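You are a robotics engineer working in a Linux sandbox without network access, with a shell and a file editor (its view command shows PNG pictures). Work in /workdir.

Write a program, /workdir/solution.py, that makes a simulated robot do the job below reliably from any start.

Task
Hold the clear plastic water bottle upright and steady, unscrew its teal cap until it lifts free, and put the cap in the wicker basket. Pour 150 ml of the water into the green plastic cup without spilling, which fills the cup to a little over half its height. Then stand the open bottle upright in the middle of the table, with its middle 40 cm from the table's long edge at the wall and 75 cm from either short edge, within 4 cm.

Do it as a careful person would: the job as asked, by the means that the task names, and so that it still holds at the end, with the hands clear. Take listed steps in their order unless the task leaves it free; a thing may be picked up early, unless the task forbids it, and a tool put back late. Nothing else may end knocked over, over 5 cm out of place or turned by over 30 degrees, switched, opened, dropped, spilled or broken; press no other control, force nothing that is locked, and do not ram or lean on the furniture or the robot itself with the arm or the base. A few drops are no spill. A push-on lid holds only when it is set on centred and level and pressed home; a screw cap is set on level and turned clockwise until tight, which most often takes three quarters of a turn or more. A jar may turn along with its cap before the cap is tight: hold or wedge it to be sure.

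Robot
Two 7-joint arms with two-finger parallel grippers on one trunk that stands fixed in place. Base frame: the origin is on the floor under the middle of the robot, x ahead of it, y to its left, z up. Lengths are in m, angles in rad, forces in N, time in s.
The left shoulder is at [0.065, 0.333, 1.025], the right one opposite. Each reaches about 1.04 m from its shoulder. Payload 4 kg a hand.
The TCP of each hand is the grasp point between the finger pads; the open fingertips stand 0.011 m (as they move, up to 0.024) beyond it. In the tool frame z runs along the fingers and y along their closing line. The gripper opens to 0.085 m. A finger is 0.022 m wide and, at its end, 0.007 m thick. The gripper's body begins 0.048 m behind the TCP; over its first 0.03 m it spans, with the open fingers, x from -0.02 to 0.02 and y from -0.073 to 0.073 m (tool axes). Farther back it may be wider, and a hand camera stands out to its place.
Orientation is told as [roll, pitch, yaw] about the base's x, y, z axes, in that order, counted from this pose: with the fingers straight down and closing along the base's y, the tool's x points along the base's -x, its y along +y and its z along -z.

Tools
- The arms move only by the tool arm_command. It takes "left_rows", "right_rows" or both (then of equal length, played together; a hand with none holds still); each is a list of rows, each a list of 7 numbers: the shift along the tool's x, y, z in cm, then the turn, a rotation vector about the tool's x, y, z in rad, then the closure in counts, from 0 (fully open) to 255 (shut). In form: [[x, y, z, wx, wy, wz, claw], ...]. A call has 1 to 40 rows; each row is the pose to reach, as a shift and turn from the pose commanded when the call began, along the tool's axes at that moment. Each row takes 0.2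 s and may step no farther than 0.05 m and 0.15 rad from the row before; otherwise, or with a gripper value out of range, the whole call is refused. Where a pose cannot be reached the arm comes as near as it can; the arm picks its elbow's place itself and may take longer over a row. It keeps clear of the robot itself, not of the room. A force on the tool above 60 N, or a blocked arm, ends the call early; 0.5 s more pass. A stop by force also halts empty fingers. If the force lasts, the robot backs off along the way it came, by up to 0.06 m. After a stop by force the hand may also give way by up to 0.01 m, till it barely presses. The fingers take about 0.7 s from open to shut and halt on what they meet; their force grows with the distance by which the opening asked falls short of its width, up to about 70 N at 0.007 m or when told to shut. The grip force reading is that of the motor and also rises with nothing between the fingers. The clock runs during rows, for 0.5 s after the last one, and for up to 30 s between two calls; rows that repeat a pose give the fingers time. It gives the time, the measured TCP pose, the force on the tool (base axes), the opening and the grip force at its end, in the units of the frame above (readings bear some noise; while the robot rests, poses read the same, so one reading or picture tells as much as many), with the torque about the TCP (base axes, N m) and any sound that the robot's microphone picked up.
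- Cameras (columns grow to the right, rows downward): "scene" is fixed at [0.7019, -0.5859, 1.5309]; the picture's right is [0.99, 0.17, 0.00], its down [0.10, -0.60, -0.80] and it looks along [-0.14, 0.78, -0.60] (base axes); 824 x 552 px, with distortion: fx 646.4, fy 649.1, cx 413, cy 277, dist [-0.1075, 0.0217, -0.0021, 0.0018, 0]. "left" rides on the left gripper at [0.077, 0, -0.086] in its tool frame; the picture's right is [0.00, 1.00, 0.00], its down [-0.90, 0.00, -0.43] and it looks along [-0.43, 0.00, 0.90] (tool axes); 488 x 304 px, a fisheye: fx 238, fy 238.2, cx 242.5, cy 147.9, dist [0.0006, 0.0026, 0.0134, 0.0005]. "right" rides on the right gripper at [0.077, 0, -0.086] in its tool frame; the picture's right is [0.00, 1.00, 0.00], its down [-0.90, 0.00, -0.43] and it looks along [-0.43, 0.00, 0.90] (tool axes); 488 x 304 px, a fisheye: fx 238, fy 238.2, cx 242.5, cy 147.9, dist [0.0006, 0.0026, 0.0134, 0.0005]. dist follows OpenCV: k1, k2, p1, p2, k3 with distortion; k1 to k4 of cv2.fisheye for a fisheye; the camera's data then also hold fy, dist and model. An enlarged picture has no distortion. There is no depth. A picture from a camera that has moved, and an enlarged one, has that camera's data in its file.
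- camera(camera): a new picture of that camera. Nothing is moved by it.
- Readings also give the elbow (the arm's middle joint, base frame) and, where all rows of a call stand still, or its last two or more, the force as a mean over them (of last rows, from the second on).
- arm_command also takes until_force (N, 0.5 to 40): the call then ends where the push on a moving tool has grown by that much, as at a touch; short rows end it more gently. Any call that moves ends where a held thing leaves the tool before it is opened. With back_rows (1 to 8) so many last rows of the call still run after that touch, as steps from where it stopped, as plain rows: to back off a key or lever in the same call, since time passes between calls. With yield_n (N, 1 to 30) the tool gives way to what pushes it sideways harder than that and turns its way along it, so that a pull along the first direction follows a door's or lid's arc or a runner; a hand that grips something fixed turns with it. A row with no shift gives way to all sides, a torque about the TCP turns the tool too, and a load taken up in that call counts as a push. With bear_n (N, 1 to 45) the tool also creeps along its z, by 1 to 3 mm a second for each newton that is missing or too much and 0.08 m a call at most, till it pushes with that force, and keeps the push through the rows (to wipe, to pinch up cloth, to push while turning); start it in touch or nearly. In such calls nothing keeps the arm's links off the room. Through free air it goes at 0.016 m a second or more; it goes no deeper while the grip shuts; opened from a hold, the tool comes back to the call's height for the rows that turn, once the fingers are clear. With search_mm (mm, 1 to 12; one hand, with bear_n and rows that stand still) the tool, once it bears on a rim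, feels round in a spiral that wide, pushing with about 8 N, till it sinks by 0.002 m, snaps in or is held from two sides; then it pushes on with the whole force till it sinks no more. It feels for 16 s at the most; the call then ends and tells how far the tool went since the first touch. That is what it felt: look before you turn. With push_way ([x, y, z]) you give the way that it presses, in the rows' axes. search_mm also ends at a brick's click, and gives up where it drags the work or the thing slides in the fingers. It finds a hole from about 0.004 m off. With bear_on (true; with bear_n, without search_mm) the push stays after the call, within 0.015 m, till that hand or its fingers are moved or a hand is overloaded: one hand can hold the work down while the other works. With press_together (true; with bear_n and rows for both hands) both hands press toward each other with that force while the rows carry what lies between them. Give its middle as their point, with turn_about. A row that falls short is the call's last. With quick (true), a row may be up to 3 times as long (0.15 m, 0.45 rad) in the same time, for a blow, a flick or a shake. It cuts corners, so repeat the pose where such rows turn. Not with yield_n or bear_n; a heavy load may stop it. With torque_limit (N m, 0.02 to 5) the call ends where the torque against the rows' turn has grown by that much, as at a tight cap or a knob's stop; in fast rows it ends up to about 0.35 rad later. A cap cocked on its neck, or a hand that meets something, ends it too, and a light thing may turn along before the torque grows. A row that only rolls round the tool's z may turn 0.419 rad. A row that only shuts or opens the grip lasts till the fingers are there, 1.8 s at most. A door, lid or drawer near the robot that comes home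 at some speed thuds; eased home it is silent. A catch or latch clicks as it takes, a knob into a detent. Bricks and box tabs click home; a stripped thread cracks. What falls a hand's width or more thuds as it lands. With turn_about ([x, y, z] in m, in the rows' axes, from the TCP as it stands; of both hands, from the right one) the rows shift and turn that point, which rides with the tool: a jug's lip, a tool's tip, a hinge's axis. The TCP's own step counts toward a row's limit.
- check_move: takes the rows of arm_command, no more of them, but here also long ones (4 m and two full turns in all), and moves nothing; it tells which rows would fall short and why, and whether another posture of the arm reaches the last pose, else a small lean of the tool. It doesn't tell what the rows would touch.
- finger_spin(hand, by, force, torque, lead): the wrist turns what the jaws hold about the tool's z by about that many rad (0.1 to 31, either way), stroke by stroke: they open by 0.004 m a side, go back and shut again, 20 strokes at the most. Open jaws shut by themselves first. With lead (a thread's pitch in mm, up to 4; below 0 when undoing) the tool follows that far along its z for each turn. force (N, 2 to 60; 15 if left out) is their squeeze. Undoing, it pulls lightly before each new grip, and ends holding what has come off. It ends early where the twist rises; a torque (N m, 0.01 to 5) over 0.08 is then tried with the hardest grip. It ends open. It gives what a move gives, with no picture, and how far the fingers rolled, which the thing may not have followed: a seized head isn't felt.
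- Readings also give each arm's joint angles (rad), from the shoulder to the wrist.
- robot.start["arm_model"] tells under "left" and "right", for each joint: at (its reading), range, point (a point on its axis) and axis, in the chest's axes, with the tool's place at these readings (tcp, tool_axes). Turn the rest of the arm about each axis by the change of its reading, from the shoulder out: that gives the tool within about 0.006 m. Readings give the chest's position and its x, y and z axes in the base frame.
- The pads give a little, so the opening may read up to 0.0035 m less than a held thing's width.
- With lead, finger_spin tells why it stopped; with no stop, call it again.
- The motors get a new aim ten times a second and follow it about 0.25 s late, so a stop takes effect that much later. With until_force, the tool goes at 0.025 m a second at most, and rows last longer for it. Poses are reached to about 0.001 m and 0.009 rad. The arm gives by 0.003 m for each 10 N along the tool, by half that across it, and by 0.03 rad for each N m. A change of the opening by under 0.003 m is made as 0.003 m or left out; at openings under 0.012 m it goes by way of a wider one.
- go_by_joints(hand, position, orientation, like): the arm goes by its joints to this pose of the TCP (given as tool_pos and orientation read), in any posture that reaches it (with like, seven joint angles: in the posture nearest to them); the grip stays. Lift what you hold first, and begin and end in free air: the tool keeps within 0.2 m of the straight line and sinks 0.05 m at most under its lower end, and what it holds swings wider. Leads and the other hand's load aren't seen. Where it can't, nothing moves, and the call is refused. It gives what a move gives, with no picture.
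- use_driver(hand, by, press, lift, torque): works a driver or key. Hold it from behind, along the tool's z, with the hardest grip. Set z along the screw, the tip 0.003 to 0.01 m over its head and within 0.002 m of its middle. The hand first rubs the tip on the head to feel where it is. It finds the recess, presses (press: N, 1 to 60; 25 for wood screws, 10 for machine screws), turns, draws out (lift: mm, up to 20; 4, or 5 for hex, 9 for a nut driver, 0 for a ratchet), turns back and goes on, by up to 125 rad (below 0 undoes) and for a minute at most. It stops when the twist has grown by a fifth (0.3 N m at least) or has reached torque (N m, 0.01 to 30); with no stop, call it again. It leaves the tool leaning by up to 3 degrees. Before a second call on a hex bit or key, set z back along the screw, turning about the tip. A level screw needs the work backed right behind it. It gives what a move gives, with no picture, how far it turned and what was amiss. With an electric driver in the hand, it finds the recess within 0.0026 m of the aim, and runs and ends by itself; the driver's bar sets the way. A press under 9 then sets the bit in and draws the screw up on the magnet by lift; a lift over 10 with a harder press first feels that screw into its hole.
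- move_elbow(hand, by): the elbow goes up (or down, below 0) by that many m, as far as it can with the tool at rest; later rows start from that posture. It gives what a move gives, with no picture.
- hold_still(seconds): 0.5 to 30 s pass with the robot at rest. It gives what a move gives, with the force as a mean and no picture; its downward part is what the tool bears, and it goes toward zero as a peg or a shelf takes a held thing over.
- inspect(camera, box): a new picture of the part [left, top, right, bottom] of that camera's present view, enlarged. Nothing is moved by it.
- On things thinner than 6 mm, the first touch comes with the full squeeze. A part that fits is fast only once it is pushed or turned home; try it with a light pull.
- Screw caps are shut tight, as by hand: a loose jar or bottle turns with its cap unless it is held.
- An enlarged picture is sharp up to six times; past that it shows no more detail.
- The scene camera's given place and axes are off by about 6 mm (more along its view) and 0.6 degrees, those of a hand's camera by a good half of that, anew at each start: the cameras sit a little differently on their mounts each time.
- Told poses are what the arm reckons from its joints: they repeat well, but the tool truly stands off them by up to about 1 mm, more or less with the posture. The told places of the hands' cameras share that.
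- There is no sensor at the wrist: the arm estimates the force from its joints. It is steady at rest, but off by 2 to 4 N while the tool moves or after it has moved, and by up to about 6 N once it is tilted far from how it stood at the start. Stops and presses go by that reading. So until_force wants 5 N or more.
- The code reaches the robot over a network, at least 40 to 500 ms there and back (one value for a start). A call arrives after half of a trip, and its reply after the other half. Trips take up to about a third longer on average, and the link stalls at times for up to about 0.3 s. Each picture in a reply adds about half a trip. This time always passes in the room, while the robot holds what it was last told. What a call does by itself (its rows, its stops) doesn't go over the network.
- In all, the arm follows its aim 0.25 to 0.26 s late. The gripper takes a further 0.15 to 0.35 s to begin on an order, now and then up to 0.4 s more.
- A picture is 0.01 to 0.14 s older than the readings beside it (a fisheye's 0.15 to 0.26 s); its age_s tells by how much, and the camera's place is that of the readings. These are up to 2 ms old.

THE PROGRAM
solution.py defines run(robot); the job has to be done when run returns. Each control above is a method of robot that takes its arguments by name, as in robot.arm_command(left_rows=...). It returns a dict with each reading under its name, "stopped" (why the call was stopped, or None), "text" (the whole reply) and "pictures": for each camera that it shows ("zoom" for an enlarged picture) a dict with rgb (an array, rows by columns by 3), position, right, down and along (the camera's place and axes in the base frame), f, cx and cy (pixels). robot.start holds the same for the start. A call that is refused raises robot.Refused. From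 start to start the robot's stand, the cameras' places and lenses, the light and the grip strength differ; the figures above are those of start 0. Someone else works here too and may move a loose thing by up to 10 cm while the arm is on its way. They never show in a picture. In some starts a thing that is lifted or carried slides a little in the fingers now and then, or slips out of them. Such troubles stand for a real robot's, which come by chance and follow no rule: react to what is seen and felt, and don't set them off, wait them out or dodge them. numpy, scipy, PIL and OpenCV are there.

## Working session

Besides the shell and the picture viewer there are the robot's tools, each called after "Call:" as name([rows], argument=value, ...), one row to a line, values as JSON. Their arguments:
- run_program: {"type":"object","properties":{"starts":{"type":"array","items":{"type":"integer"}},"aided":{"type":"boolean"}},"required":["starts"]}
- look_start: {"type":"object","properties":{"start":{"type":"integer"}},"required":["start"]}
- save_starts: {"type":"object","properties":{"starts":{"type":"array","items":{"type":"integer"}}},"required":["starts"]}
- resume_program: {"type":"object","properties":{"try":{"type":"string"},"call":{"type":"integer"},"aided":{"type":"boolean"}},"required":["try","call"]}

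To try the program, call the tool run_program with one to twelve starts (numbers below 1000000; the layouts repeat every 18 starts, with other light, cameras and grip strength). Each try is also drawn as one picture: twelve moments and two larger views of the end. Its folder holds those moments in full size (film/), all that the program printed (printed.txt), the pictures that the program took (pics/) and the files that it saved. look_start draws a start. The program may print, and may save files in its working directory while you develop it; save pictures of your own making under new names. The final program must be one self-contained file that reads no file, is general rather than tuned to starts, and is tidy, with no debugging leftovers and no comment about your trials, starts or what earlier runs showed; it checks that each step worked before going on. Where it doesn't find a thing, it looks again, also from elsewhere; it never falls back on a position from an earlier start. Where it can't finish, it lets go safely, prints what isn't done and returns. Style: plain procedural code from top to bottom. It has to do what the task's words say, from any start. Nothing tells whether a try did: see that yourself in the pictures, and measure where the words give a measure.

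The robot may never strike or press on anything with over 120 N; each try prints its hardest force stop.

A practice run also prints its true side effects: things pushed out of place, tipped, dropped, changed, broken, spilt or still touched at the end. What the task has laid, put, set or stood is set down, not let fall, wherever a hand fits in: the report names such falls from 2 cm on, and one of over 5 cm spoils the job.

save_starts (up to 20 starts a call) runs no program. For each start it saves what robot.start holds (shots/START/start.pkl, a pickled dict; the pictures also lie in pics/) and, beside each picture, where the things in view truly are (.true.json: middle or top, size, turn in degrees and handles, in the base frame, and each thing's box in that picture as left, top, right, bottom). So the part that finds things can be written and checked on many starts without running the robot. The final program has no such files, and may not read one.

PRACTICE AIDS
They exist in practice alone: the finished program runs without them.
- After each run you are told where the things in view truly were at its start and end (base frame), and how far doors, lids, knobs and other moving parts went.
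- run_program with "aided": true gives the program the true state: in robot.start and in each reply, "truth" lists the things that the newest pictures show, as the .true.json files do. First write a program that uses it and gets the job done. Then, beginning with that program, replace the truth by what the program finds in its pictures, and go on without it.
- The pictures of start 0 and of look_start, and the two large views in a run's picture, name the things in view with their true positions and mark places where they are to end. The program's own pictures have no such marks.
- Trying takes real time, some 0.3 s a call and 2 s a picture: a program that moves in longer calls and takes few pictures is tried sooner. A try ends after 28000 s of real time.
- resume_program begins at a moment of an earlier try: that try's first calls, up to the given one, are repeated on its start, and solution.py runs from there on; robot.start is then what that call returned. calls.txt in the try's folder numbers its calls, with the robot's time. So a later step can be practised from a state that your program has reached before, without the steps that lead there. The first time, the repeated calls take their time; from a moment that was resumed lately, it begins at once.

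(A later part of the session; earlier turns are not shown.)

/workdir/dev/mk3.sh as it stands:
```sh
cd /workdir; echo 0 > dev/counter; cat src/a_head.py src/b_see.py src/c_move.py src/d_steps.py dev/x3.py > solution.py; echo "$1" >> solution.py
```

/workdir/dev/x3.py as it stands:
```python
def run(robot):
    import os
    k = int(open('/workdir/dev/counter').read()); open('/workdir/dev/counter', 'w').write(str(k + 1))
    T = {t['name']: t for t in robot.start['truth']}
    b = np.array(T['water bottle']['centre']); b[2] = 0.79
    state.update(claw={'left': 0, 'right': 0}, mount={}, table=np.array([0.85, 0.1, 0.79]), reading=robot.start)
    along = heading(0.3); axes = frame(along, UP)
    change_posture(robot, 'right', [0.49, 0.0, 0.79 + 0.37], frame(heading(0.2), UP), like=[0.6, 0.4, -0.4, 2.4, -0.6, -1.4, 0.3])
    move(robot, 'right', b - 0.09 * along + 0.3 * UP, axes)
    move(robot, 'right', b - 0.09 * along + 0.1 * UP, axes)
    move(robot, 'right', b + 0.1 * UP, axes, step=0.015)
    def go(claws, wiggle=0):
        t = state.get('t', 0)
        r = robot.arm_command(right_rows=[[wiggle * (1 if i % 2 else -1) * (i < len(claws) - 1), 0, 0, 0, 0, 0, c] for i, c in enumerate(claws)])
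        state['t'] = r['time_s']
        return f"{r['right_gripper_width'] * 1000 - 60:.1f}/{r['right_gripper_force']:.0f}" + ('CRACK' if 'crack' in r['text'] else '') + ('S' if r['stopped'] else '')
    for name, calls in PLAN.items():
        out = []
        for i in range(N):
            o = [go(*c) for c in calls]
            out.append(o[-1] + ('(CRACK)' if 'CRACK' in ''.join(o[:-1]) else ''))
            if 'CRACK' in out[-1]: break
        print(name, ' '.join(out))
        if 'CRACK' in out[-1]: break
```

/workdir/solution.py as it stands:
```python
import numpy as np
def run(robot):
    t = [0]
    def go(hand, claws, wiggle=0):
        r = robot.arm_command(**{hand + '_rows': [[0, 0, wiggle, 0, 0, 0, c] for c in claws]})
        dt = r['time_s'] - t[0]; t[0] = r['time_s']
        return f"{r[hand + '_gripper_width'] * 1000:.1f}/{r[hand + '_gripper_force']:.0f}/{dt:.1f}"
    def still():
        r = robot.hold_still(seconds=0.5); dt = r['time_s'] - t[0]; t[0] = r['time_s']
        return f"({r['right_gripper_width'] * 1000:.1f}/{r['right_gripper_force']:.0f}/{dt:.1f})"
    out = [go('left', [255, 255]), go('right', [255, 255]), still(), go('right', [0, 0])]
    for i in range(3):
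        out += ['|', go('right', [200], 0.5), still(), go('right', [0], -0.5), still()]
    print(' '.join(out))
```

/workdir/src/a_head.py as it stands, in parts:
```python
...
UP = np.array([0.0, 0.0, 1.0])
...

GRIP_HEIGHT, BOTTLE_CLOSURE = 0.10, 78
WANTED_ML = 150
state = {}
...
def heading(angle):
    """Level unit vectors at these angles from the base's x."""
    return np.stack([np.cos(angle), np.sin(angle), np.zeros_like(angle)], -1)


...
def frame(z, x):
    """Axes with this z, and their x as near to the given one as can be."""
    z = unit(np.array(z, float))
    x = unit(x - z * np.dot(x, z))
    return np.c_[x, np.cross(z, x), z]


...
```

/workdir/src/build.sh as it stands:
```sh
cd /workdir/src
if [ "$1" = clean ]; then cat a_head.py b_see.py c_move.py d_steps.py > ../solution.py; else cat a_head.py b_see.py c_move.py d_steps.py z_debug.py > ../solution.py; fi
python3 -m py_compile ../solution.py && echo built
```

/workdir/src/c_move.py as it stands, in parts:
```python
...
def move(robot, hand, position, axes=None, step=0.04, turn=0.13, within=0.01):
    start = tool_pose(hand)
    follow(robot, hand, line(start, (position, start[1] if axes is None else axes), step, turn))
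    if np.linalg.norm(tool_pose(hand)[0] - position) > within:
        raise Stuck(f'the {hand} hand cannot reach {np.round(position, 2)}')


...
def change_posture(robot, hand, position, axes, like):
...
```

Call:
run_program(starts=[12,18,13,4,2,15,7,9,14,16], aided=true)

```text
start 12: the program ran to its end; ended at 27 s after 16 calls; force stops 0; side effects: none; picture: runs/025_start12/film.png
truly, at the start (base frame, m): water bottle middle [0.67, 0.07, 0.906], turned -90.0 degrees; plastic cup middle [0.67, -0.13, 0.84], turned -90.0 degrees; wooden table top [0.85, 0.1, 0.79], turned -90.0 degrees; bottle cap middle [0.67, 0.07, 1.018], turned -90.0 degrees; wicker basket middle [0.65, 0.35, 0.845], turned 0.0 degrees
truly, at the end (base frame, m): water bottle middle [0.67, 0.07, 0.906], turned -90.0 degrees; plastic cup middle [0.67, -0.13, 0.84], turned -90.0 degrees; wooden table top [0.85, 0.1, 0.79], turned -90.0 degrees; bottle cap middle [0.67, 0.07, 1.018], turned -90.0 degrees; wicker basket middle [0.65, 0.35, 0.845], turned 0.0 degrees
0.0/36/2.1 0.0/47/2.3 (0.0/47/1.3) 85.3/0/2.3 | 18.1/0/1.6 (18.1/0/1.3) 85.3/0/1.7 (85.3/0/1.4) | 18.4/0/1.7 (18.4/0/1.4) 85.3/0/1.6 (85.3/0/1.4) | 18.9/0/1.7 (18.9/0/1.4) 85.3/0/1.7 (85.3/0/1.4)

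start 18: the program ran to its end; ended at 24 s after 16 calls; force stops 0; side effects: none; picture: runs/025_start18/film.png
truly, at the start (base frame, m): water bottle middle [0.67, 0.12, 0.906], turned -90.0 degrees; plastic cup middle [0.67, -0.08, 0.84], turned -90.0 degrees; wooden table top [0.85, 0.15, 0.79], turned -90.0 degrees; bottle cap middle [0.67, 0.12, 1.018], turned -90.0 degrees
truly, at the end (base frame, m): water bottle middle [0.67, 0.12, 0.906], turned -90.0 degrees; plastic cup middle [0.67, -0.08, 0.84], turned -90.0 degrees; wooden table top [0.85, 0.15, 0.79], turned -90.0 degrees; bottle cap middle [0.67, 0.12, 1.018], turned -90.0 degrees
0.0/62/2.0 0.0/61/2.0 (0.0/62/1.2) 85.2/0/1.9 | 17.9/0/1.5 (17.9/0/1.2) 85.2/0/1.6 (85.2/0/1.2) | 17.9/0/1.5 (17.9/0/1.2) 85.2/0/1.5 (85.2/0/1.3) | 18.5/0/1.4 (18.5/0/1.2) 85.2/0/1.5 (85.2/0/1.3)

start 13: the program ran to its end; ended at 23 s after 16 calls; force stops 0; side effects: none; picture: runs/025_start13/film.png
truly, at the start (base frame, m): water bottle middle [0.62, 0.07, 0.906], turned -90.0 degrees; plastic cup middle [0.62, -0.13, 0.84], turned -90.0 degrees; wooden table top [0.8, 0.1, 0.79], turned -90.0 degrees; bottle cap middle [0.62, 0.07, 1.018], turned -90.0 degrees
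truly, at the end (base frame, m): water bottle middle [0.62, 0.07, 0.906], turned -90.0 degrees; plastic cup middle [0.62, -0.13, 0.84], turned -90.0 degrees; wooden table top [0.8, 0.1, 0.79], turned -90.0 degrees; bottle cap middle [0.62, 0.07, 1.018], turned -90.0 degrees
0.0/56/1.8 0.0/56/1.9 (0.0/57/1.2) 84.8/0/2.1 | 18.8/0/1.6 (18.8/0/1.2) 85.2/0/1.4 (85.2/0/1.2) | 18.4/0/1.5 (18.4/0/1.3) 85.2/0/1.4 (85.2/0/1.2) | 18.8/0/1.6 (18.8/0/1.1) 85.2/0/1.4 (85.2/0/1.2)

start 4: the program ran to its end; ended at 21 s after 16 calls; force stops 0; side effects: none; picture: runs/025_start4/film.png
truly, at the start (base frame, m): water bottle middle [0.62, 0.07, 0.906], turned -90.0 degrees; plastic cup middle [0.62, -0.13, 0.84], turned -90.0 degrees; wooden table top [0.8, 0.1, 0.79], turned -90.0 degrees; bottle cap middle [0.62, 0.07, 1.018], turned -90.0 degrees; wicker basket middle [0.6, 0.35, 0.845], turned 0.0 degrees
truly, at the end (base frame, m): water bottle middle [0.62, 0.07, 0.906], turned -90.0 degrees; plastic cup middle [0.62, -0.13, 0.84], turned -90.0 degrees; wooden table top [0.8, 0.1, 0.79], turned -90.0 degrees; bottle cap middle [0.62, 0.07, 1.018], turned -90.0 degrees; wicker basket middle [0.6, 0.35, 0.845], turned 0.0 degrees
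0.0/48/1.8 0.0/54/1.9 (0.0/54/1.1) 84.7/0/1.8 | 18.9/0/1.4 (18.9/0/1.1) 85.1/0/1.4 (85.1/0/1.0) | 18.9/0/1.6 (18.9/0/1.0) 85.1/0/1.4 (85.1/0/1.1) | 17.8/0/1.4 (17.8/0/1.0) 85.1/0/1.3 (85.1/0/1.1)

start 2: the program ran to its end; ended at 21 s after 16 calls; force stops 0; side effects: none; picture: runs/025_start2/film.png
truly, at the start (base frame, m): water bottle middle [0.67, 0.07, 0.906], turned -90.0 degrees; plastic cup middle [0.67, -0.13, 0.84], turned -90.0 degrees; wooden table top [0.85, 0.1, 0.79], turned -90.0 degrees; bottle cap middle [0.67, 0.07, 1.018], turned -90.0 degrees; wicker basket middle [0.65, 0.35, 0.845], turned 0.0 degrees
truly, at the end (base frame, m): water bottle middle [0.67, 0.07, 0.906], turned -90.0 degrees; plastic cup middle [0.67, -0.13, 0.84], turned -90.0 degrees; wooden table top [0.85, 0.1, 0.79], turned -90.0 degrees; bottle cap middle [0.67, 0.07, 1.018], turned -90.0 degrees; wicker basket middle [0.65, 0.35, 0.845], turned 0.0 degrees
0.0/63/1.8 0.0/62/1.9 (0.0/62/1.1) 85.3/0/2.0 | 18.0/0/1.4 (18.0/0/1.0) 85.3/0/1.4 (85.3/0/1.0) | 18.3/0/1.3 (18.3/0/1.1) 84.9/0/1.3 (84.9/0/1.1) | 18.3/0/1.4 (18.3/0/1.1) 84.9/0/1.4 (84.9/0/1.0)

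start 15: the program ran to its end; ended at 24 s after 16 calls; force stops 0; side effects: none; picture: runs/025_start15/film.png
truly, at the start (base frame, m): water bottle middle [0.62, 0.07, 0.906], turned -90.0 degrees; plastic cup middle [0.62, -0.13, 0.84], turned -90.0 degrees; wooden table top [0.8, 0.1, 0.79], turned -90.0 degrees; bottle cap middle [0.62, 0.07, 1.018], turned -90.0 degrees; wicker basket middle [0.6, 0.35, 0.845], turned 0.0 degrees
truly, at the end (base frame, m): water bottle middle [0.62, 0.07, 0.906], turned -90.0 degrees; plastic cup middle [0.62, -0.13, 0.84], turned -90.0 degrees; wooden table top [0.8, 0.1, 0.79], turned -90.0 degrees; bottle cap middle [0.62, 0.07, 1.018], turned -90.0 degrees; wicker basket middle [0.6, 0.35, 0.845], turned 0.0 degrees
0.0/48/1.8 0.0/39/2.4 (0.0/39/1.1) 85.2/0/2.1 | 18.9/0/1.6 (18.9/0/1.2) 85.2/0/1.4 (85.2/0/1.2) | 17.9/0/1.8 (17.9/0/1.3) 85.2/0/1.7 (85.2/0/1.2) | 18.5/0/1.5 (18.5/0/1.2) 85.2/0/1.6 (85.2/0/1.1)

start 7: the program ran to its end; ended at 23 s after 16 calls; force stops 0; side effects: none; picture: runs/025_start7/film.png
truly, at the start (base frame, m): water bottle middle [0.62, 0.07, 0.906], turned -90.0 degrees; plastic cup middle [0.62, -0.13, 0.84], turned -90.0 degrees; wooden table top [0.8, 0.1, 0.79], turned -90.0 degrees; bottle cap middle [0.62, 0.07, 1.018], turned -90.0 degrees
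truly, at the end (base frame, m): water bottle middle [0.62, 0.07, 0.906], turned -90.0 degrees; plastic cup middle [0.62, -0.13, 0.84], turned -90.0 degrees; wooden table top [0.8, 0.1, 0.79], turned -90.0 degrees; bottle cap middle [0.62, 0.07, 1.018], turned -90.0 degrees
0.0/60/2.2 0.0/57/2.0 (0.0/57/1.2) 84.8/0/2.0 | 18.9/0/1.4 (18.4/0/1.1) 85.3/0/1.4 (85.3/0/1.1) | 18.9/0/1.4 (18.9/0/1.2) 85.3/0/1.3 (85.3/0/1.2) | 18.4/0/1.3 (18.4/0/1.2) 85.3/0/1.3 (85.3/0/1.1)

start 9: the program ran to its end; ended at 25 s after 16 calls; force stops 0; side effects: none; picture: runs/025_start9/film.png
truly, at the start (base frame, m): water bottle middle [0.62, 0.07, 0.906], turned -90.0 degrees; plastic cup middle [0.62, -0.13, 0.84], turned -90.0 degrees; wooden table top [0.8, 0.1, 0.79], turned -90.0 degrees; bottle cap middle [0.62, 0.07, 1.018], turned -90.0 degrees; wicker basket middle [0.6, 0.35, 0.845], turned 0.0 degrees
truly, at the end (base frame, m): water bottle middle [0.62, 0.07, 0.906], turned -90.0 degrees; plastic cup middle [0.62, -0.13, 0.84], turned -90.0 degrees; wooden table top [0.8, 0.1, 0.79], turned -90.0 degrees; bottle cap middle [0.62, 0.07, 1.018], turned -90.0 degrees; wicker basket middle [0.6, 0.35, 0.845], turned 0.0 degrees
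0.0/50/2.5 0.0/45/2.0 (0.0/44/1.3) 85.2/0/2.0 | 18.9/0/1.5 (18.9/0/1.4) 85.2/0/1.6 (85.2/0/1.3) | 18.0/0/1.5 (18.0/0/1.3) 85.2/0/1.6 (85.2/0/1.2) | 18.9/0/1.6 (18.9/0/1.3) 85.2/0/1.7 (85.2/0/1.3)

start 14: the program ran to its end; ended at 25 s after 16 calls; force stops 0; side effects: none; picture: runs/025_start14/film.png
truly, at the start (base frame, m): water bottle middle [0.67, 0.07, 0.906], turned -90.0 degrees; plastic cup middle [0.67, -0.13, 0.84], turned -90.0 degrees; wooden table top [0.85, 0.1, 0.79], turned -90.0 degrees; bottle cap middle [0.67, 0.07, 1.018], turned -90.0 degrees
truly, at the end (base frame, m): water bottle middle [0.67, 0.07, 0.906], turned -90.0 degrees; plastic cup middle [0.67, -0.13, 0.84], turned -90.0 degrees; wooden table top [0.85, 0.1, 0.79], turned -90.0 degrees; bottle cap middle [0.67, 0.07, 1.018], turned -90.0 degrees
0.0/52/1.9 0.0/53/2.4 (0.0/54/1.3) 85.1/0/2.1 | 18.4/0/1.5 (18.4/0/1.3) 85.1/0/1.5 (85.1/0/1.3) | 18.4/0/1.8 (18.4/0/1.3) 84.9/0/1.6 (84.9/0/1.3) | 18.4/0/1.6 (18.4/0/1.3) 85.1/0/1.6 (85.1/0/1.3)

start 16: the program ran to its end; ended at 22 s after 16 calls; force stops 0; side effects: none; picture: runs/025_start16/film.png
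truly, at the start (base frame, m): water bottle middle [0.67, 0.07, 0.906], turned -90.0 degrees; plastic cup middle [0.67, -0.13, 0.84], turned -90.0 degrees; wooden table top [0.85, 0.1, 0.79], turned -90.0 degrees; bottle cap middle [0.67, 0.07, 1.018], turned -90.0 degrees
truly, at the end (base frame, m): water bottle middle [0.67, 0.07, 0.906], turned -90.0 degrees; plastic cup middle [0.67, -0.13, 0.84], turned -90.0 degrees; wooden table top [0.85, 0.1, 0.79], turned -90.0 degrees; bottle cap middle [0.67, 0.07, 1.018], turned -90.0 degrees
0.0/36/2.0 0.0/36/1.9 (0.0/36/1.1) 85.1/0/2.0 | 18.1/0/1.6 (18.1/0/1.0) 85.1/0/1.3 (85.1/0/1.1) | 18.5/0/1.4 (18.5/0/1.1) 85.1/0/1.4 (85.1/0/1.0) | 18.5/0/1.6 (18.5/0/1.0) 85.1/0/1.3 (85.1/0/1.0)
```

```bash
cd /workdir; sh dev/mk3.sh "N=8; PLAN={'82': [([0,0],), ([82,82],)]}"
```

```text
(no output)
```

Call:
run_program(starts=[12,18,13,2], aided=true)

```text
start 12: the program ran to its end; ended at 48 s after 20 calls; force stops 0; side effects: water bottle is still touched; picture: runs/026_start12/film.png
truly, at the start (base frame, m): water bottle middle [0.67, 0.07, 0.906], turned -90.0 degrees; plastic cup middle [0.67, -0.13, 0.84], turned -90.0 degrees; wooden table top [0.85, 0.1, 0.79], turned -90.0 degrees; bottle cap middle [0.67, 0.07, 1.018], turned -90.0 degrees; wicker basket middle [0.65, 0.35, 0.845], turned 0.0 degrees
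truly, at the end (base frame, m): water bottle middle [0.674, 0.07, 0.906], turned -89.0 degrees; plastic cup middle [0.67, -0.13, 0.84], turned -90.0 degrees; wooden table top [0.85, 0.1, 0.79], turned -90.0 degrees; bottle cap middle [0.674, 0.07, 1.018], turned -89.0 degrees; wicker basket middle [0.65, 0.35, 0.845], turned 0.0 degrees; lotion bottle middle [1.109, 0.007, 0.884], turned -88.0 degrees; powder bottle middle [1.111, 0.126, 0.863], turned -87.0 degrees; bottle cap middle [1.111, 0.126, 0.94], turned -87.0 degrees
82 -0.3/17 -0.3/13 -0.9/15 -0.9/15 -0.3/14 -0.3/11 -0.9/12 -0.9/15

start 18: the program ran to its end; ended at 47 s after 20 calls; force stops 0; side effects: water bottle is still touched; picture: runs/026_start18/film.png
truly, at the start (base frame, m): water bottle middle [0.67, 0.12, 0.906], turned -90.0 degrees; plastic cup middle [0.67, -0.08, 0.84], turned -90.0 degrees; wooden table top [0.85, 0.15, 0.79], turned -90.0 degrees; bottle cap middle [0.67, 0.12, 1.018], turned -90.0 degrees
truly, at the end (base frame, m): water bottle middle [0.674, 0.121, 0.906], turned -88.0 degrees; plastic cup middle [0.67, -0.08, 0.84], turned -90.0 degrees; wooden table top [0.85, 0.15, 0.79], turned -90.0 degrees; bottle cap middle [0.674, 0.121, 1.018], turned -88.0 degrees; wicker basket middle [0.65, 0.4, 0.845], turned 0.0 degrees; lotion bottle middle [1.109, 0.057, 0.884], turned -88.0 degrees; powder bottle middle [1.111, 0.176, 0.863], turned -87.0 degrees; bottle cap middle [1.111, 0.176, 0.94], turned -87.0 degrees
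82 0.1/20 0.1/20 -0.5/20 -0.5/20 -0.5/22 -0.5/21 -0.5/20 -0.5/21

start 13: the program ran to its end; ended at 20 s after 6 calls; force stops 0; side effects: water bottle broken; picture: runs/026_start13/film.png
truly, at the start (base frame, m): water bottle middle [0.62, 0.07, 0.906], turned -90.0 degrees; plastic cup middle [0.62, -0.13, 0.84], turned -90.0 degrees; wooden table top [0.8, 0.1, 0.79], turned -90.0 degrees; bottle cap middle [0.62, 0.07, 1.018], turned -90.0 degrees
truly, at the end (base frame, m): water bottle middle [0.622, 0.071, 0.906], turned -89.0 degrees; plastic cup middle [0.62, -0.13, 0.84], turned -90.0 degrees; wooden table top [0.8, 0.1, 0.79], turned -90.0 degrees; bottle cap middle [0.622, 0.071, 1.018], turned -89.0 degrees; wicker basket middle [0.6, 0.35, 0.845], turned 0.0 degrees; lotion bottle middle [1.059, 0.007, 0.884], turned -88.0 degrees; powder bottle middle [1.061, 0.126, 0.863], turned -87.0 degrees; bottle cap middle [1.061, 0.126, 0.94], turned -87.0 degrees
82 -2.4/0CRACKS

start 2: the program ran to its end; ended at 28 s after 10 calls; force stops 0; side effects: water bottle broken; water bottle is still touched; picture: runs/026_start2/film.png
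truly, at the start (base frame, m): water bottle middle [0.67, 0.07, 0.906], turned -90.0 degrees; plastic cup middle [0.67, -0.13, 0.84], turned -90.0 degrees; wooden table top [0.85, 0.1, 0.79], turned -90.0 degrees; bottle cap middle [0.67, 0.07, 1.018], turned -90.0 degrees; wicker basket middle [0.65, 0.35, 0.845], turned 0.0 degrees
truly, at the end (base frame, m): water bottle middle [0.672, 0.071, 0.906], turned -88.0 degrees; plastic cup middle [0.67, -0.13, 0.84], turned -90.0 degrees; wooden table top [0.85, 0.1, 0.79], turned -90.0 degrees; bottle cap middle [0.672, 0.071, 1.018], turned -88.0 degrees; wicker basket middle [0.65, 0.35, 0.845], turned 0.0 degrees; lotion bottle middle [1.109, 0.007, 0.884], turned -88.0 degrees; powder bottle middle [1.111, 0.126, 0.863], turned -87.0 degrees; bottle cap middle [1.111, 0.126, 0.94], turned -87.0 degrees
82 -0.5/16 -0.5/19 -1.7/2CRACKS
```

```bash
cd /workdir; cat > dev/x4.py <<'E'

def run(robot):
    T = {t['name']: t for t in robot.start['truth']}
    b = np.array(T['water bottle']['centre']); b[2] = 0.79
    state.update(claw={'left': 0, 'right': 0}, mount={}, table=np.array([0.85, 0.1, 0.79]), reading=robot.start)
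    along = heading(0.3); axes = frame(along, UP)
    change_posture(robot, 'right', [0.49, 0.0, 0.79 + 0.37], frame(heading(0.2), UP), like=[0.6, 0.4, -0.4, 2.4, -0.6, -1.4, 0.3])
    move(robot, 'right', b - 0.09 * along + 0.3 * UP, axes)
    move(robot, 'right', b - 0.09 * along + 0.1 * UP, axes)
    move(robot, 'right', b + 0.1 * UP, axes, step=0.015)
    def fmt(r):
        t = state.get('t', 0); state['t'] = r['time_s']
        return f"{r['right_gripper_width'] * 1000 - 60:.1f}/{r['right_gripper_force']:.0f}[{r['time_s'] - t:.1f}]" + ('CRACK' if 'crack' in r['text'] else '') + ('S' if r['stopped'] else '')
    for i in range(N):
        fmt(robot.arm_command(right_rows=[[-0.2, 0, 0, 0, 0, 0, 0]] * 3) if i else robot.hold_still(seconds=0.5))
        o = [fmt(robot.arm_command(right_rows=[[0.2, 0, 0, 0, 0, 0, C]]))]
        for k in range(2):
            o.append(fmt(robot.hold_still(seconds=0.5)))
        o.append(fmt(robot.arm_command(right_rows=[[0, 0, 0, 0, 0, 0, C]] * 2)))
        print(' '.join(o))
        if 'CRACK' in ''.join(o): break
E
cat src/a_head.py src/b_see.py src/c_move.py src/d_steps.py dev/x4.py > solution.py; echo "C=76; N=8" >> solution.py
```

```text
(no output)
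```

Call:
run_program(starts=[12,18,13,15], aided=true)

```text
start 12: the program ran to its end; ended at 24 s after 9 calls; force stops 0; side effects: water bottle broken; picture: runs/027_start12/film.png
truly, at the start (base frame, m): water bottle middle [0.67, 0.07, 0.906], turned -90.0 degrees; plastic cup middle [0.67, -0.13, 0.84], turned -90.0 degrees; wooden table top [0.85, 0.1, 0.79], turned -90.0 degrees; bottle cap middle [0.67, 0.07, 1.018], turned -90.0 degrees; wicker basket middle [0.65, 0.35, 0.845], turned 0.0 degrees
truly, at the end (base frame, m): water bottle middle [0.672, 0.069, 0.906], turned -90.0 degrees; plastic cup middle [0.67, -0.13, 0.84], turned -90.0 degrees; wooden table top [0.85, 0.1, 0.79], turned -90.0 degrees; bottle cap middle [0.672, 0.069, 1.018], turned -90.0 degrees; wicker basket middle [0.65, 0.35, 0.845], turned 0.0 degrees; lotion bottle middle [1.109, 0.007, 0.884], turned -88.0 degrees; powder bottle middle [1.111, 0.126, 0.863], turned -87.0 degrees; bottle cap middle [1.111, 0.126, 0.94], turned -87.0 degrees
-5.2/30[1.8]CRACK -0.1/0[1.4] -0.1/0[1.4] -0.1/0[0.8]S

start 18: the program ran to its end; ended at 23 s after 9 calls; force stops 0; side effects: water bottle broken; picture: runs/027_start18/film.png
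truly, at the start (base frame, m): water bottle middle [0.67, 0.12, 0.906], turned -90.0 degrees; plastic cup middle [0.67, -0.08, 0.84], turned -90.0 degrees; wooden table top [0.85, 0.15, 0.79], turned -90.0 degrees; bottle cap middle [0.67, 0.12, 1.018], turned -90.0 degrees
truly, at the end (base frame, m): water bottle middle [0.671, 0.12, 0.906], turned -89.0 degrees; plastic cup middle [0.67, -0.08, 0.84], turned -90.0 degrees; wooden table top [0.85, 0.15, 0.79], turned -90.0 degrees; bottle cap middle [0.671, 0.12, 1.018], turned -89.0 degrees; wicker basket middle [0.65, 0.4, 0.845], turned 0.0 degrees; lotion bottle middle [1.109, 0.057, 0.884], turned -88.0 degrees; powder bottle middle [1.111, 0.176, 0.863], turned -87.0 degrees; bottle cap middle [1.111, 0.176, 0.94], turned -87.0 degrees
-2.0/50[1.4] 0.1/0[1.3]CRACK 0.1/0[1.2] 0.1/0[0.7]S

start 13: the program ran to its end; ended at 28 s after 14 calls; force stops 0; side effects: water bottle broken; picture: runs/027_start13/film.png
truly, at the start (base frame, m): water bottle middle [0.62, 0.07, 0.906], turned -90.0 degrees; plastic cup middle [0.62, -0.13, 0.84], turned -90.0 degrees; wooden table top [0.8, 0.1, 0.79], turned -90.0 degrees; bottle cap middle [0.62, 0.07, 1.018], turned -90.0 degrees
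truly, at the end (base frame, m): water bottle middle [0.622, 0.071, 0.906], turned -88.0 degrees; plastic cup middle [0.62, -0.13, 0.84], turned -90.0 degrees; wooden table top [0.8, 0.1, 0.79], turned -90.0 degrees; bottle cap middle [0.622, 0.071, 1.018], turned -88.0 degrees; wicker basket middle [0.6, 0.35, 0.845], turned 0.0 degrees; lotion bottle middle [1.059, 0.007, 0.884], turned -88.0 degrees; powder bottle middle [1.061, 0.126, 0.863], turned -87.0 degrees; bottle cap middle [1.061, 0.126, 0.94], turned -87.0 degrees
0.0/21[1.4] 1.2/10[1.2] 1.2/10[1.2] 1.2/11[1.1]
0.0/27[1.4] -0.4/0[1.2]CRACK -0.4/0[1.2] -0.4/0[0.7]S

start 15: the program ran to its end; ended at 69 s after 44 calls; force stops 0; side effects: water bottle is still touched; picture: runs/027_start15/film.png
truly, at the start (base frame, m): water bottle middle [0.62, 0.07, 0.906], turned -90.0 degrees; plastic cup middle [0.62, -0.13, 0.84], turned -90.0 degrees; wooden table top [0.8, 0.1, 0.79], turned -90.0 degrees; bottle cap middle [0.62, 0.07, 1.018], turned -90.0 degrees; wicker basket middle [0.6, 0.35, 0.845], turned 0.0 degrees
truly, at the end (base frame, m): water bottle middle [0.623, 0.071, 0.906], turned -88.0 degrees; plastic cup middle [0.62, -0.13, 0.84], turned -90.0 degrees; wooden table top [0.8, 0.1, 0.79], turned -90.0 degrees; bottle cap middle [0.623, 0.071, 1.018], turned -88.0 degrees; wicker basket middle [0.6, 0.35, 0.845], turned 0.0 degrees; lotion bottle middle [1.059, 0.007, 0.884], turned -88.0 degrees; powder bottle middle [1.061, 0.126, 0.863], turned -87.0 degrees; bottle cap middle [1.061, 0.126, 0.94], turned -87.0 degrees
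2.0/16[1.4] 2.4/16[1.2] 2.4/16[1.2] 2.4/16[1.1]
2.4/13[1.4] 2.0/16[1.3] 2.0/16[1.1] 2.0/15[1.2]
2.0/16[2.2] 2.0/16[1.2] 2.0/16[1.2] 2.0/16[1.1]
2.4/14[1.4] 2.0/16[1.2] 2.0/16[1.2] 2.0/16[1.1]
2.0/16[2.2] 2.0/16[1.2] 2.0/16[1.2] 2.0/17[1.1]
1.6/18[1.4] 2.0/18[1.3] 2.0/18[1.2] 2.0/18[1.0]
2.0/15[1.4] 2.0/16[1.2] 2.0/16[1.2] 2.0/16[1.1]
2.4/13[1.4] 2.0/16[1.2] 2.0/16[1.3] 2.0/16[1.1]
```

```bash
cd /workdir; sed -i 's/BOTTLE_CLOSURE = 0.10, 78/BOTTLE_CLOSURE = 0.10, 68/' src/a_head.py; sh src/build.sh
```

```text
built
```

Call:
run_program(starts=[12,18,15], aided=true)

```text
start 12: the program ran to its end; ended at 40 s after 17 calls; force stops 0; side effects: water bottle is still touched; picture: runs/028_start12/film.png
truly, at the start (base frame, m): water bottle middle [0.67, 0.07, 0.906], turned -90.0 degrees; plastic cup middle [0.67, -0.13, 0.84], turned -90.0 degrees; wooden table top [0.85, 0.1, 0.79], turned -90.0 degrees; bottle cap middle [0.67, 0.07, 1.018], turned -90.0 degrees; wicker basket middle [0.65, 0.35, 0.845], turned 0.0 degrees
truly, at the end (base frame, m): water bottle middle [0.671, 0.073, 0.922], turned -90.0 degrees; plastic cup middle [0.67, -0.13, 0.84], turned -90.0 degrees; wooden table top [0.85, 0.1, 0.79], turned -90.0 degrees; bottle cap middle [0.67, 0.074, 1.034], turned -90.0 degrees; wicker basket middle [0.65, 0.35, 0.845], turned 0.0 degrees; bottle cap middle [1.111, 0.126, 0.94], turned -87.0 degrees; lotion bottle middle [1.109, 0.007, 0.884], turned -88.0 degrees; powder bottle middle [1.111, 0.126, 0.863], turned -87.0 degrees
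Not done: unscrew_cap the right hand lost its hold
END {'table': array([0.8478, 0.1116, 0.7913]), 'bottle': array([0.6685, 0.0738, 0.7913]), 'cup': array([ 0.6691, -0.1222,  0.7956])}

start 18: the program ran to its end; ended at 104 s after 58 calls; force stops 0; side effects: water bottle is still touched; water bottle/cap is still touched; picture: runs/028_start18/film.png
truly, at the start (base frame, m): water bottle middle [0.67, 0.12, 0.906], turned -90.0 degrees; plastic cup middle [0.67, -0.08, 0.84], turned -90.0 degrees; wooden table top [0.85, 0.15, 0.79], turned -90.0 degrees; bottle cap middle [0.67, 0.12, 1.018], turned -90.0 degrees
truly, at the end (base frame, m): water bottle middle [0.614, 0.152, 0.906], turned -55.0 degrees; plastic cup middle [0.67, -0.08, 0.84], turned -90.0 degrees; wooden table top [0.85, 0.15, 0.79], turned -90.0 degrees; bottle cap middle [0.614, 0.152, 1.018], turned -55.0 degrees; wicker basket middle [0.65, 0.4, 0.845], turned 0.0 degrees
Not done: unscrew_cap the left hand lost its hold
END {'table': array([0.8458, 0.1539, 0.7901]), 'bottle': array([0.614 , 0.1517, 0.7901]), 'cup': array([ 0.6738, -0.0791,  0.7952])}

start 15: the program ran to its end; ended at 68 s after 37 calls; force stops 0; side effects: water bottle is still touched; water bottle/cap is still touched; picture: runs/028_start15/film.png
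truly, at the start (base frame, m): water bottle middle [0.62, 0.07, 0.906], turned -90.0 degrees; plastic cup middle [0.62, -0.13, 0.84], turned -90.0 degrees; wooden table top [0.8, 0.1, 0.79], turned -90.0 degrees; bottle cap middle [0.62, 0.07, 1.018], turned -90.0 degrees; wicker basket middle [0.6, 0.35, 0.845], turned 0.0 degrees
truly, at the end (base frame, m): water bottle middle [0.597, 0.093, 0.907], turned -60.0 degrees; plastic cup middle [0.62, -0.13, 0.84], turned -90.0 degrees; wooden table top [0.8, 0.1, 0.79], turned -90.0 degrees; bottle cap middle [0.597, 0.093, 1.019], turned -59.0 degrees; wicker basket middle [0.6, 0.35, 0.845], turned 0.0 degrees
Not done: unscrew_cap the left hand lost its hold
END {'table': array([0.793 , 0.102 , 0.7884]), 'bottle': array([0.5953, 0.0917, 0.7884]), 'cup': array([ 0.623 , -0.1255,  0.7932])}
```

```bash
cd /workdir; f() { grep " arm " $1 | tail -$2 | sed -E 's/q=\[[^]]*\] //; s/ cap=\[[^]]*\]//; s/B=\[[^]]*\] //' | cut -c1-230; }; f runs/028_start12/log.txt 2; echo; f runs/028_start18/log.txt 34 | grep -v "c=0 " ; echo;  f runs/028_start15/log.txt 16| grep -v "c=0 "
```

```text
  #16 37.7 arm r n=2 p=[0.668, 0.0736, 0.8924] c=68 w=0.0637 g=8.2 F=[1.85, -1.45, -0.2] Mz=-0.09 tilt=1 yaw=-89.0 inR=[15.  1.  3.]  
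  #17 39.4 arm r n=2 p=[0.668, 0.0732, 0.908] c=68 w=0.0637 g=7.6 F=[2.2, -0.6, -4.7] Mz=-0.16 tilt=0 yaw=-90.0 inR=[14.  1.  3.]  stopped in row 2 (right hand): the held thing left the tool; the commanded 

  #16 35.8 arm r n=2 p=[0.6708, 0.1204, 0.8909] c=68 w=0.0632 g=7.2 F=[3.22, -3.57, 1.67] Mz=0.6 tilt=0 yaw=-91.0 inR=[16.  1. -1.]  
  #17 36.9 arm r n=2 p=[0.6703, 0.1197, 0.9089] c=68 w=0.0632 g=7.4 F=[3.2, -2.5, -4.2] Mz=0.48 tilt=0 yaw=-91.0 inR=[15.  1. -0.]  
  #18 38.4 arm r n=4 p=[0.6157, 0.1537, 0.9111] c=68 w=0.0632 g=7.4 F=[5.2, -3.5, -4.1] Mz=0.56 tilt=0 yaw=-91.0 inR=[16.  1.  0.]  
  #19 41.1 arm r n=14 p=[0.6161, 0.1538, 0.8909] c=68 w=0.0632 g=6.9 F=[3.9, -2.1, 0.9] Mz=0.41 tilt=0 yaw=-91.0 inR=[16.  1. -0.]  stopped in row 9 (right hand): the force on the tool changed by as much as 
  #23 45.7 arm r n=2 p=[0.6158, 0.1531, 0.8902] c=68 w=0.0632 g=7.9 F=[4.69, -2.63, 1.11] Mz=0.53 tilt=0 yaw=-91.0 inR=[17.  0.  1.]  
  #32 58.8 arm l n=2 p=[0.6162, 0.1528, 1.0868] c=100 w=0.0524 g=0.0 F=[-0.49, -0.64, -0.15] Mz=-0.01 tilt=0 yaw=-91.0 inR=[16.  1.  0.]  
  #33 60.5 arm l n=5 p=[0.6178, 0.1533, 1.0548] c=100 w=0.0524 g=0.0 F=[-0.3, -0.8, 1.8] Mz=-0.2 tilt=0 yaw=-91.0 inR=[16.  1.  0.]  
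  #34 62.4 arm l n=6 p=[0.6175, 0.1525, 1.0366] c=100 w=0.0524 g=0.1 F=[0.0, -1.2, -0.3] Mz=-0.09 tilt=0 yaw=-91.0 inR=[16.  1.  0.]  
  #35 64.2 arm l n=2 p=[0.6183, 0.1526, 1.0375] c=255 w=0.0324 g=76.7 F=[-0.24, -0.49, 1.03] Mz=0.04 tilt=0 yaw=-90.0 inR=[17.  1.  0.]  
  #36 65.3 arm l n=2 p=[0.6181, 0.1526, 1.0375] c=255 w=0.0324 g=76.8 F=[-0.4, 0.1, 5.6] Mz=0.03 tilt=0 yaw=-90.0 inR=[17.  1.  0.]  
  #37 68.8 arm l n=14 p=[0.6176, 0.1517, 1.0372] c=255 w=0.0324 g=76.8 F=[-2.8, -0.1, 6.3] Mz=-0.44 tilt=0 yaw=-59.0 inR=[16.  1. -1.]  
  #43 77.0 arm r n=2 p=[0.6133, 0.1523, 0.8901] c=68 w=0.0632 g=7.7 F=[4.52, -2.57, -0.07] Mz=0.53 tilt=0 yaw=-60.0 inR=[17.  1.  2.]  
  #53 95.7 arm l n=2 p=[0.6142, 0.1517, 1.0869] c=100 w=0.052 g=0.1 F=[-1.93, -2.06, 0.74] Mz=0.06 tilt=0 yaw=-60.0 inR=[16.  1.  1.]  
  #54 97.4 arm l n=5 p=[0.6154, 0.1522, 1.0558] c=100 w=0.052 g=0.1 F=[-1.3, -1.6, 1.1] Mz=0.05 tilt=0 yaw=-60.0 inR=[16.  1.  1.]  
  #55 99.3 arm l n=6 p=[0.6165, 0.1516, 1.036] c=100 w=0.052 g=0.1 F=[1.4, -1.6, 0.5] Mz=0.07 tilt=0 yaw=-60.0 inR=[16.  1.  1.]  
  #56 101.0 arm l n=2 p=[0.6165, 0.1518, 1.0362] c=255 w=0.0324 g=73.4 F=[1.47, -1.47, 0.43] Mz=0.06 tilt=0 yaw=-60.0 inR=[17.  1.  1.]  
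  #57 102.2 arm l n=2 p=[0.6164, 0.1518, 1.0361] c=255 w=0.0324 g=73.5 F=[1.3, -1.2, 7.2] Mz=-0.01 tilt=0 yaw=-60.0 inR=[16.  1.  1.]  
  #58 103.8 arm l n=14 p=[0.616, 0.152, 1.0362] c=255 w=0.0324 g=74.0 F=[0.3, -1.3, 1.0] Mz=0.14 tilt=0 yaw=-55.0 inR=[16.  1.  1.]  stopped in row 3 (right hand): the held thing left the tool; the commanded 

  #16 35.0 arm r n=2 p=[0.6167, 0.0684, 0.8883] c=68 w=0.0636 g=6.9 F=[-0.98, -0.14, 1.27] Mz=0.25 tilt=0 yaw=-90.0 inR=[19.  1.  4.]  
  #17 36.1 arm r n=2 p=[0.6168, 0.0681, 0.9077] c=68 w=0.0636 g=7.0 F=[-0.4, -3.2, -3.7] Mz=0.52 tilt=0 yaw=-90.0 inR=[18.  0.  4.]  
  #18 37.4 arm r n=3 p=[0.5935, 0.0927, 0.9085] c=68 w=0.0636 g=6.8 F=[-0.7, -1.7, -3.6] Mz=0.64 tilt=0 yaw=-90.0 inR=[18. -0.  4.]  
  #19 40.1 arm r n=14 p=[0.594, 0.0928, 0.8885] c=68 w=0.0636 g=7.0 F=[0.4, -0.6, -0.2] Mz=0.49 tilt=0 yaw=-90.0 inR=[18. -0.  4.]  stopped in row 10 (right hand): the force on the tool changed by as much as
  #23 44.6 arm r n=2 p=[0.5948, 0.0927, 0.8887] c=68 w=0.0636 g=6.5 F=[-0.55, -0.51, 0.54] Mz=0.38 tilt=0 yaw=-91.0 inR=[18.  1.  3.]  
  #32 57.6 arm l n=2 p=[0.594, 0.091, 1.0847] c=100 w=0.0524 g=0.1 F=[1.66, -3.2, 0.35] Mz=-0.17 tilt=0 yaw=-91.0 inR=[18.  0.  3.]  
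  #33 59.3 arm l n=5 p=[0.5979, 0.093, 1.0542] c=100 w=0.0524 g=0.2 F=[1.2, -2.3, 3.1] Mz=-0.23 tilt=0 yaw=-91.0 inR=[18.  0.  3.]  
  #34 61.2 arm l n=6 p=[0.5978, 0.0928, 1.0341] c=100 w=0.0524 g=0.0 F=[1.4, -1.8, 1.3] Mz=-0.17 tilt=0 yaw=-91.0 inR=[18.  0.  3.]  
  #35 63.0 arm l n=2 p=[0.5977, 0.0927, 1.0345] c=255 w=0.0324 g=59.6 F=[1.64, -2.34, 2.24] Mz=-0.15 tilt=0 yaw=-91.0 inR=[18.  0.  3.]  
  #36 64.0 arm l n=2 p=[0.5978, 0.0928, 1.0344] c=255 w=0.0324 g=60.0 F=[1.7, -1.9, 6.6] Mz=-0.16 tilt=0 yaw=-91.0 inR=[18.  0.  3.]  
  #37 68.2 arm l n=14 p=[0.597, 0.093, 1.0346] c=255 w=0.0324 g=60.1 F=[-0.5, -2.5, 3.7] Mz=-0.14 tilt=0 yaw=-60.0 inR=[19.  1.  3.]  stopped in row 14 (right hand): the held thing left the tool; the commanded
```

```bash
cd /workdir; cat > solution.py <<'E'
import numpy as np
def run(robot):
    t = [0]
    def fmt(r):
        dt = r['time_s'] - t[0]; t[0] = r['time_s']
        return f"{r['right_gripper_width'] * 1000:.1f}/{r['right_gripper_force']:.0f}/{dt:.2f}"
    def go(*rows, **k): return fmt(robot.arm_command(right_rows=[[0, 0, z, 0, 0, w, c] for z, w, c in rows], **k))
    print('hold', fmt(robot.hold_still(seconds=0.5)), fmt(robot.hold_still(seconds=0.5)), 'still', go((0, 0, 0)), go((0, 0, 0)), 'move', go((2, 0, 0)), go((-2, 0, 0)))
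    for z in (0, 0.2, 0.5, 2):
        print('z', z, [go((z, 0, 76)) + ' ' + go((-z, 0, 0)) for i in range(3)])
    print('left moves', [fmt(robot.arm_command(left_rows=[[0, 0, s, 0, 0, 0, 0]], right_rows=[[0, 0, 0, 0, 0, 0, c]])) for s, c in ((2, 76), (-2, 0)) * 3])
    for n in (2, 4, 8):
        print('ramp', n, [go(*[(0, 0, int(c)) for c in np.linspace(0, 76, n + 1)[1:]]) + ' ' + go((0, 0, 0)) for i in range(2)])
    go((0, 0, 50))
    print('small', [(c, go((0, 0, c))) for c in (51, 52, 53, 54, 55, 56, 57, 58, 59, 60, 62, 64, 66, 68, 72, 76, 80, 85, 90, 95, 101, 107, 104, 101, 96, 91, 85, 79)])
E
```

```text
(no output)
```

Call:
run_program(starts=[2], aided=true)

```text
start 2: the program ran to its end; ended at 89 s after 77 calls; force stops 0; side effects: none; picture: runs/029_start2/film.png
truly, at the start (base frame, m): water bottle middle [0.67, 0.07, 0.906], turned -90.0 degrees; plastic cup middle [0.67, -0.13, 0.84], turned -90.0 degrees; wooden table top [0.85, 0.1, 0.79], turned -90.0 degrees; bottle cap middle [0.67, 0.07, 1.018], turned -90.0 degrees; wicker basket middle [0.65, 0.35, 0.845], turned 0.0 degrees
truly, at the end (base frame, m): water bottle middle [0.67, 0.07, 0.906], turned -90.0 degrees; plastic cup middle [0.67, -0.13, 0.84], turned -90.0 degrees; wooden table top [0.85, 0.1, 0.79], turned -90.0 degrees; bottle cap middle [0.67, 0.07, 1.018], turned -90.0 degrees; wicker basket middle [0.65, 0.35, 0.845], turned 0.0 degrees
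hold 85.3/0/1.10 85.3/0/1.00 still 85.3/0/0.80 85.3/0/0.80 move 85.3/0/0.80 85.3/0/0.70
z 0 ['60.1/0/1.20 85.3/0/1.40', '60.1/0/1.30 85.3/0/1.20', '60.1/0/1.40 85.3/0/1.30']
z 0.2 ['60.1/0/1.30 85.3/0/1.30', '60.5/0/1.20 85.3/0/1.30', '60.1/0/1.30 85.3/0/1.20']
z 0.5 ['60.1/0/1.30 85.3/0/1.20', '60.1/0/1.30 85.3/0/1.30', '60.1/0/1.20 85.3/0/1.30']
z 2 ['60.1/0/1.30 85.3/0/1.30', '60.1/0/1.20 85.3/0/1.30', '60.1/0/1.20 85.3/0/1.30']
left moves ['60.1/0/1.30', '85.3/0/1.30', '60.1/0/1.20', '85.3/0/1.30', '60.1/0/1.30', '85.3/0/1.20']
ramp 2 ['59.5/0/1.40 85.3/0/1.40', '60.5/0/1.50 85.3/0/1.20']
ramp 4 ['59.5/0/1.80 85.3/0/1.30', '59.5/0/1.80 85.3/0/1.40']
ramp 8 ['59.2/0/2.30 85.3/0/1.20', '59.5/0/2.40 85.3/0/1.10']
small [(51, '68.5/0/0.80'), (52, '68.5/0/0.70'), (53, '68.5/0/0.80'), (54, '68.5/0/0.80'), (55, '68.5/0/0.70'), (56, '68.5/0/0.80'), (57, '68.5/0/0.80'), (58, '65.1/0/1.20'), (59, '65.1/0/0.80'), (60, '65.1/0/0.80'), (62, '65.1/0/0.70'), (64, '65.1/0/0.80'), (66, '62.3/0/1.30'), (68, '62.3/0/0.70'), (72, '62.3/0/0.80'), (76, '59.2/0/1.30'), (80, '59.2/0/0.70'), (85, '56.4/0/1.30'), (90, '56.4/0/0.80'), (95, '53.3/0/1.20'), (101, '53.3/0/0.80'), (107, '49.3/0/1.30'), (104, '49.3/0/0.70'), (101, '52.4/0/1.30'), (96, '52.4/0/0.80'), (91, '55.2/0/1.20'), (85, '55.2/0/0.80'), (79, '59.2/0/1.30')]
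```

```bash
cd /workdir; python3 - <<'E'
s=open('dev/x3.py').read()
s=s.replace("for name, calls in PLAN.items():","for name, calls in [list(PLAN.items())[k % len(PLAN)]]:")
s=s.replace("out.append(o[-1] +","o.append(go([calls[-1][0][-1]] * 3)); out.append(o[-2] + '>' + o[-1] +")
open('dev/x3.py','w').write(s)
E
sh dev/mk3.sh "N=8; PLAN={'76,70': [([0,0],), ([76,70],)], 'steps': [([0,0],), ([49,49],), ([58,58],), ([67,67],), ([76,76],)], 'ramp': [([0,0],), ([49,49],), ([52,55,58,61,64,67,70,73,76],)]}"
```

```text
(no output)
```

Call:
run_program(starts=[12,12,12,18,18,18], aided=true)

```text
start 12: the program ran to its end; ended at 36 s after 16 calls; force stops 0; side effects: water bottle broken; picture: runs/030_start12/film.png
truly, at the start (base frame, m): water bottle middle [0.67, 0.07, 0.906], turned -90.0 degrees; plastic cup middle [0.67, -0.13, 0.84], turned -90.0 degrees; wooden table top [0.85, 0.1, 0.79], turned -90.0 degrees; bottle cap middle [0.67, 0.07, 1.018], turned -90.0 degrees; wicker basket middle [0.65, 0.35, 0.845], turned 0.0 degrees
truly, at the end (base frame, m): water bottle middle [0.673, 0.07, 0.906], turned -89.0 degrees; plastic cup middle [0.67, -0.13, 0.84], turned -90.0 degrees; wooden table top [0.85, 0.1, 0.79], turned -90.0 degrees; bottle cap middle [0.673, 0.07, 1.018], turned -89.0 degrees; wicker basket middle [0.65, 0.35, 0.845], turned 0.0 degrees; lotion bottle middle [1.109, 0.007, 0.884], turned -88.0 degrees; powder bottle middle [1.111, 0.126, 0.863], turned -87.0 degrees; bottle cap middle [1.111, 0.126, 0.94], turned -87.0 degrees
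steps 1.6/4>1.6/10 0.8/0CRACKS>0.8/0(CRACK)

start 18: the program ran to its end; ended at 27 s after 10 calls; force stops 0; side effects: water bottle broken; picture: runs/030_start18/film.png
truly, at the start (base frame, m): water bottle middle [0.67, 0.12, 0.906], turned -90.0 degrees; plastic cup middle [0.67, -0.08, 0.84], turned -90.0 degrees; wooden table top [0.85, 0.15, 0.79], turned -90.0 degrees; bottle cap middle [0.67, 0.12, 1.018], turned -90.0 degrees
truly, at the end (base frame, m): water bottle middle [0.672, 0.12, 0.906], turned -88.0 degrees; plastic cup middle [0.67, -0.08, 0.84], turned -90.0 degrees; wooden table top [0.85, 0.15, 0.79], turned -90.0 degrees; bottle cap middle [0.672, 0.12, 1.018], turned -88.0 degrees; wicker basket middle [0.65, 0.4, 0.845], turned 0.0 degrees; lotion bottle middle [1.109, 0.057, 0.884], turned -88.0 degrees; powder bottle middle [1.111, 0.176, 0.863], turned -87.0 degrees; bottle cap middle [1.111, 0.176, 0.94], turned -87.0 degrees
76,70 3.2/10>2.0/11 2.0/0CRACK>2.0/0(CRACK)
```

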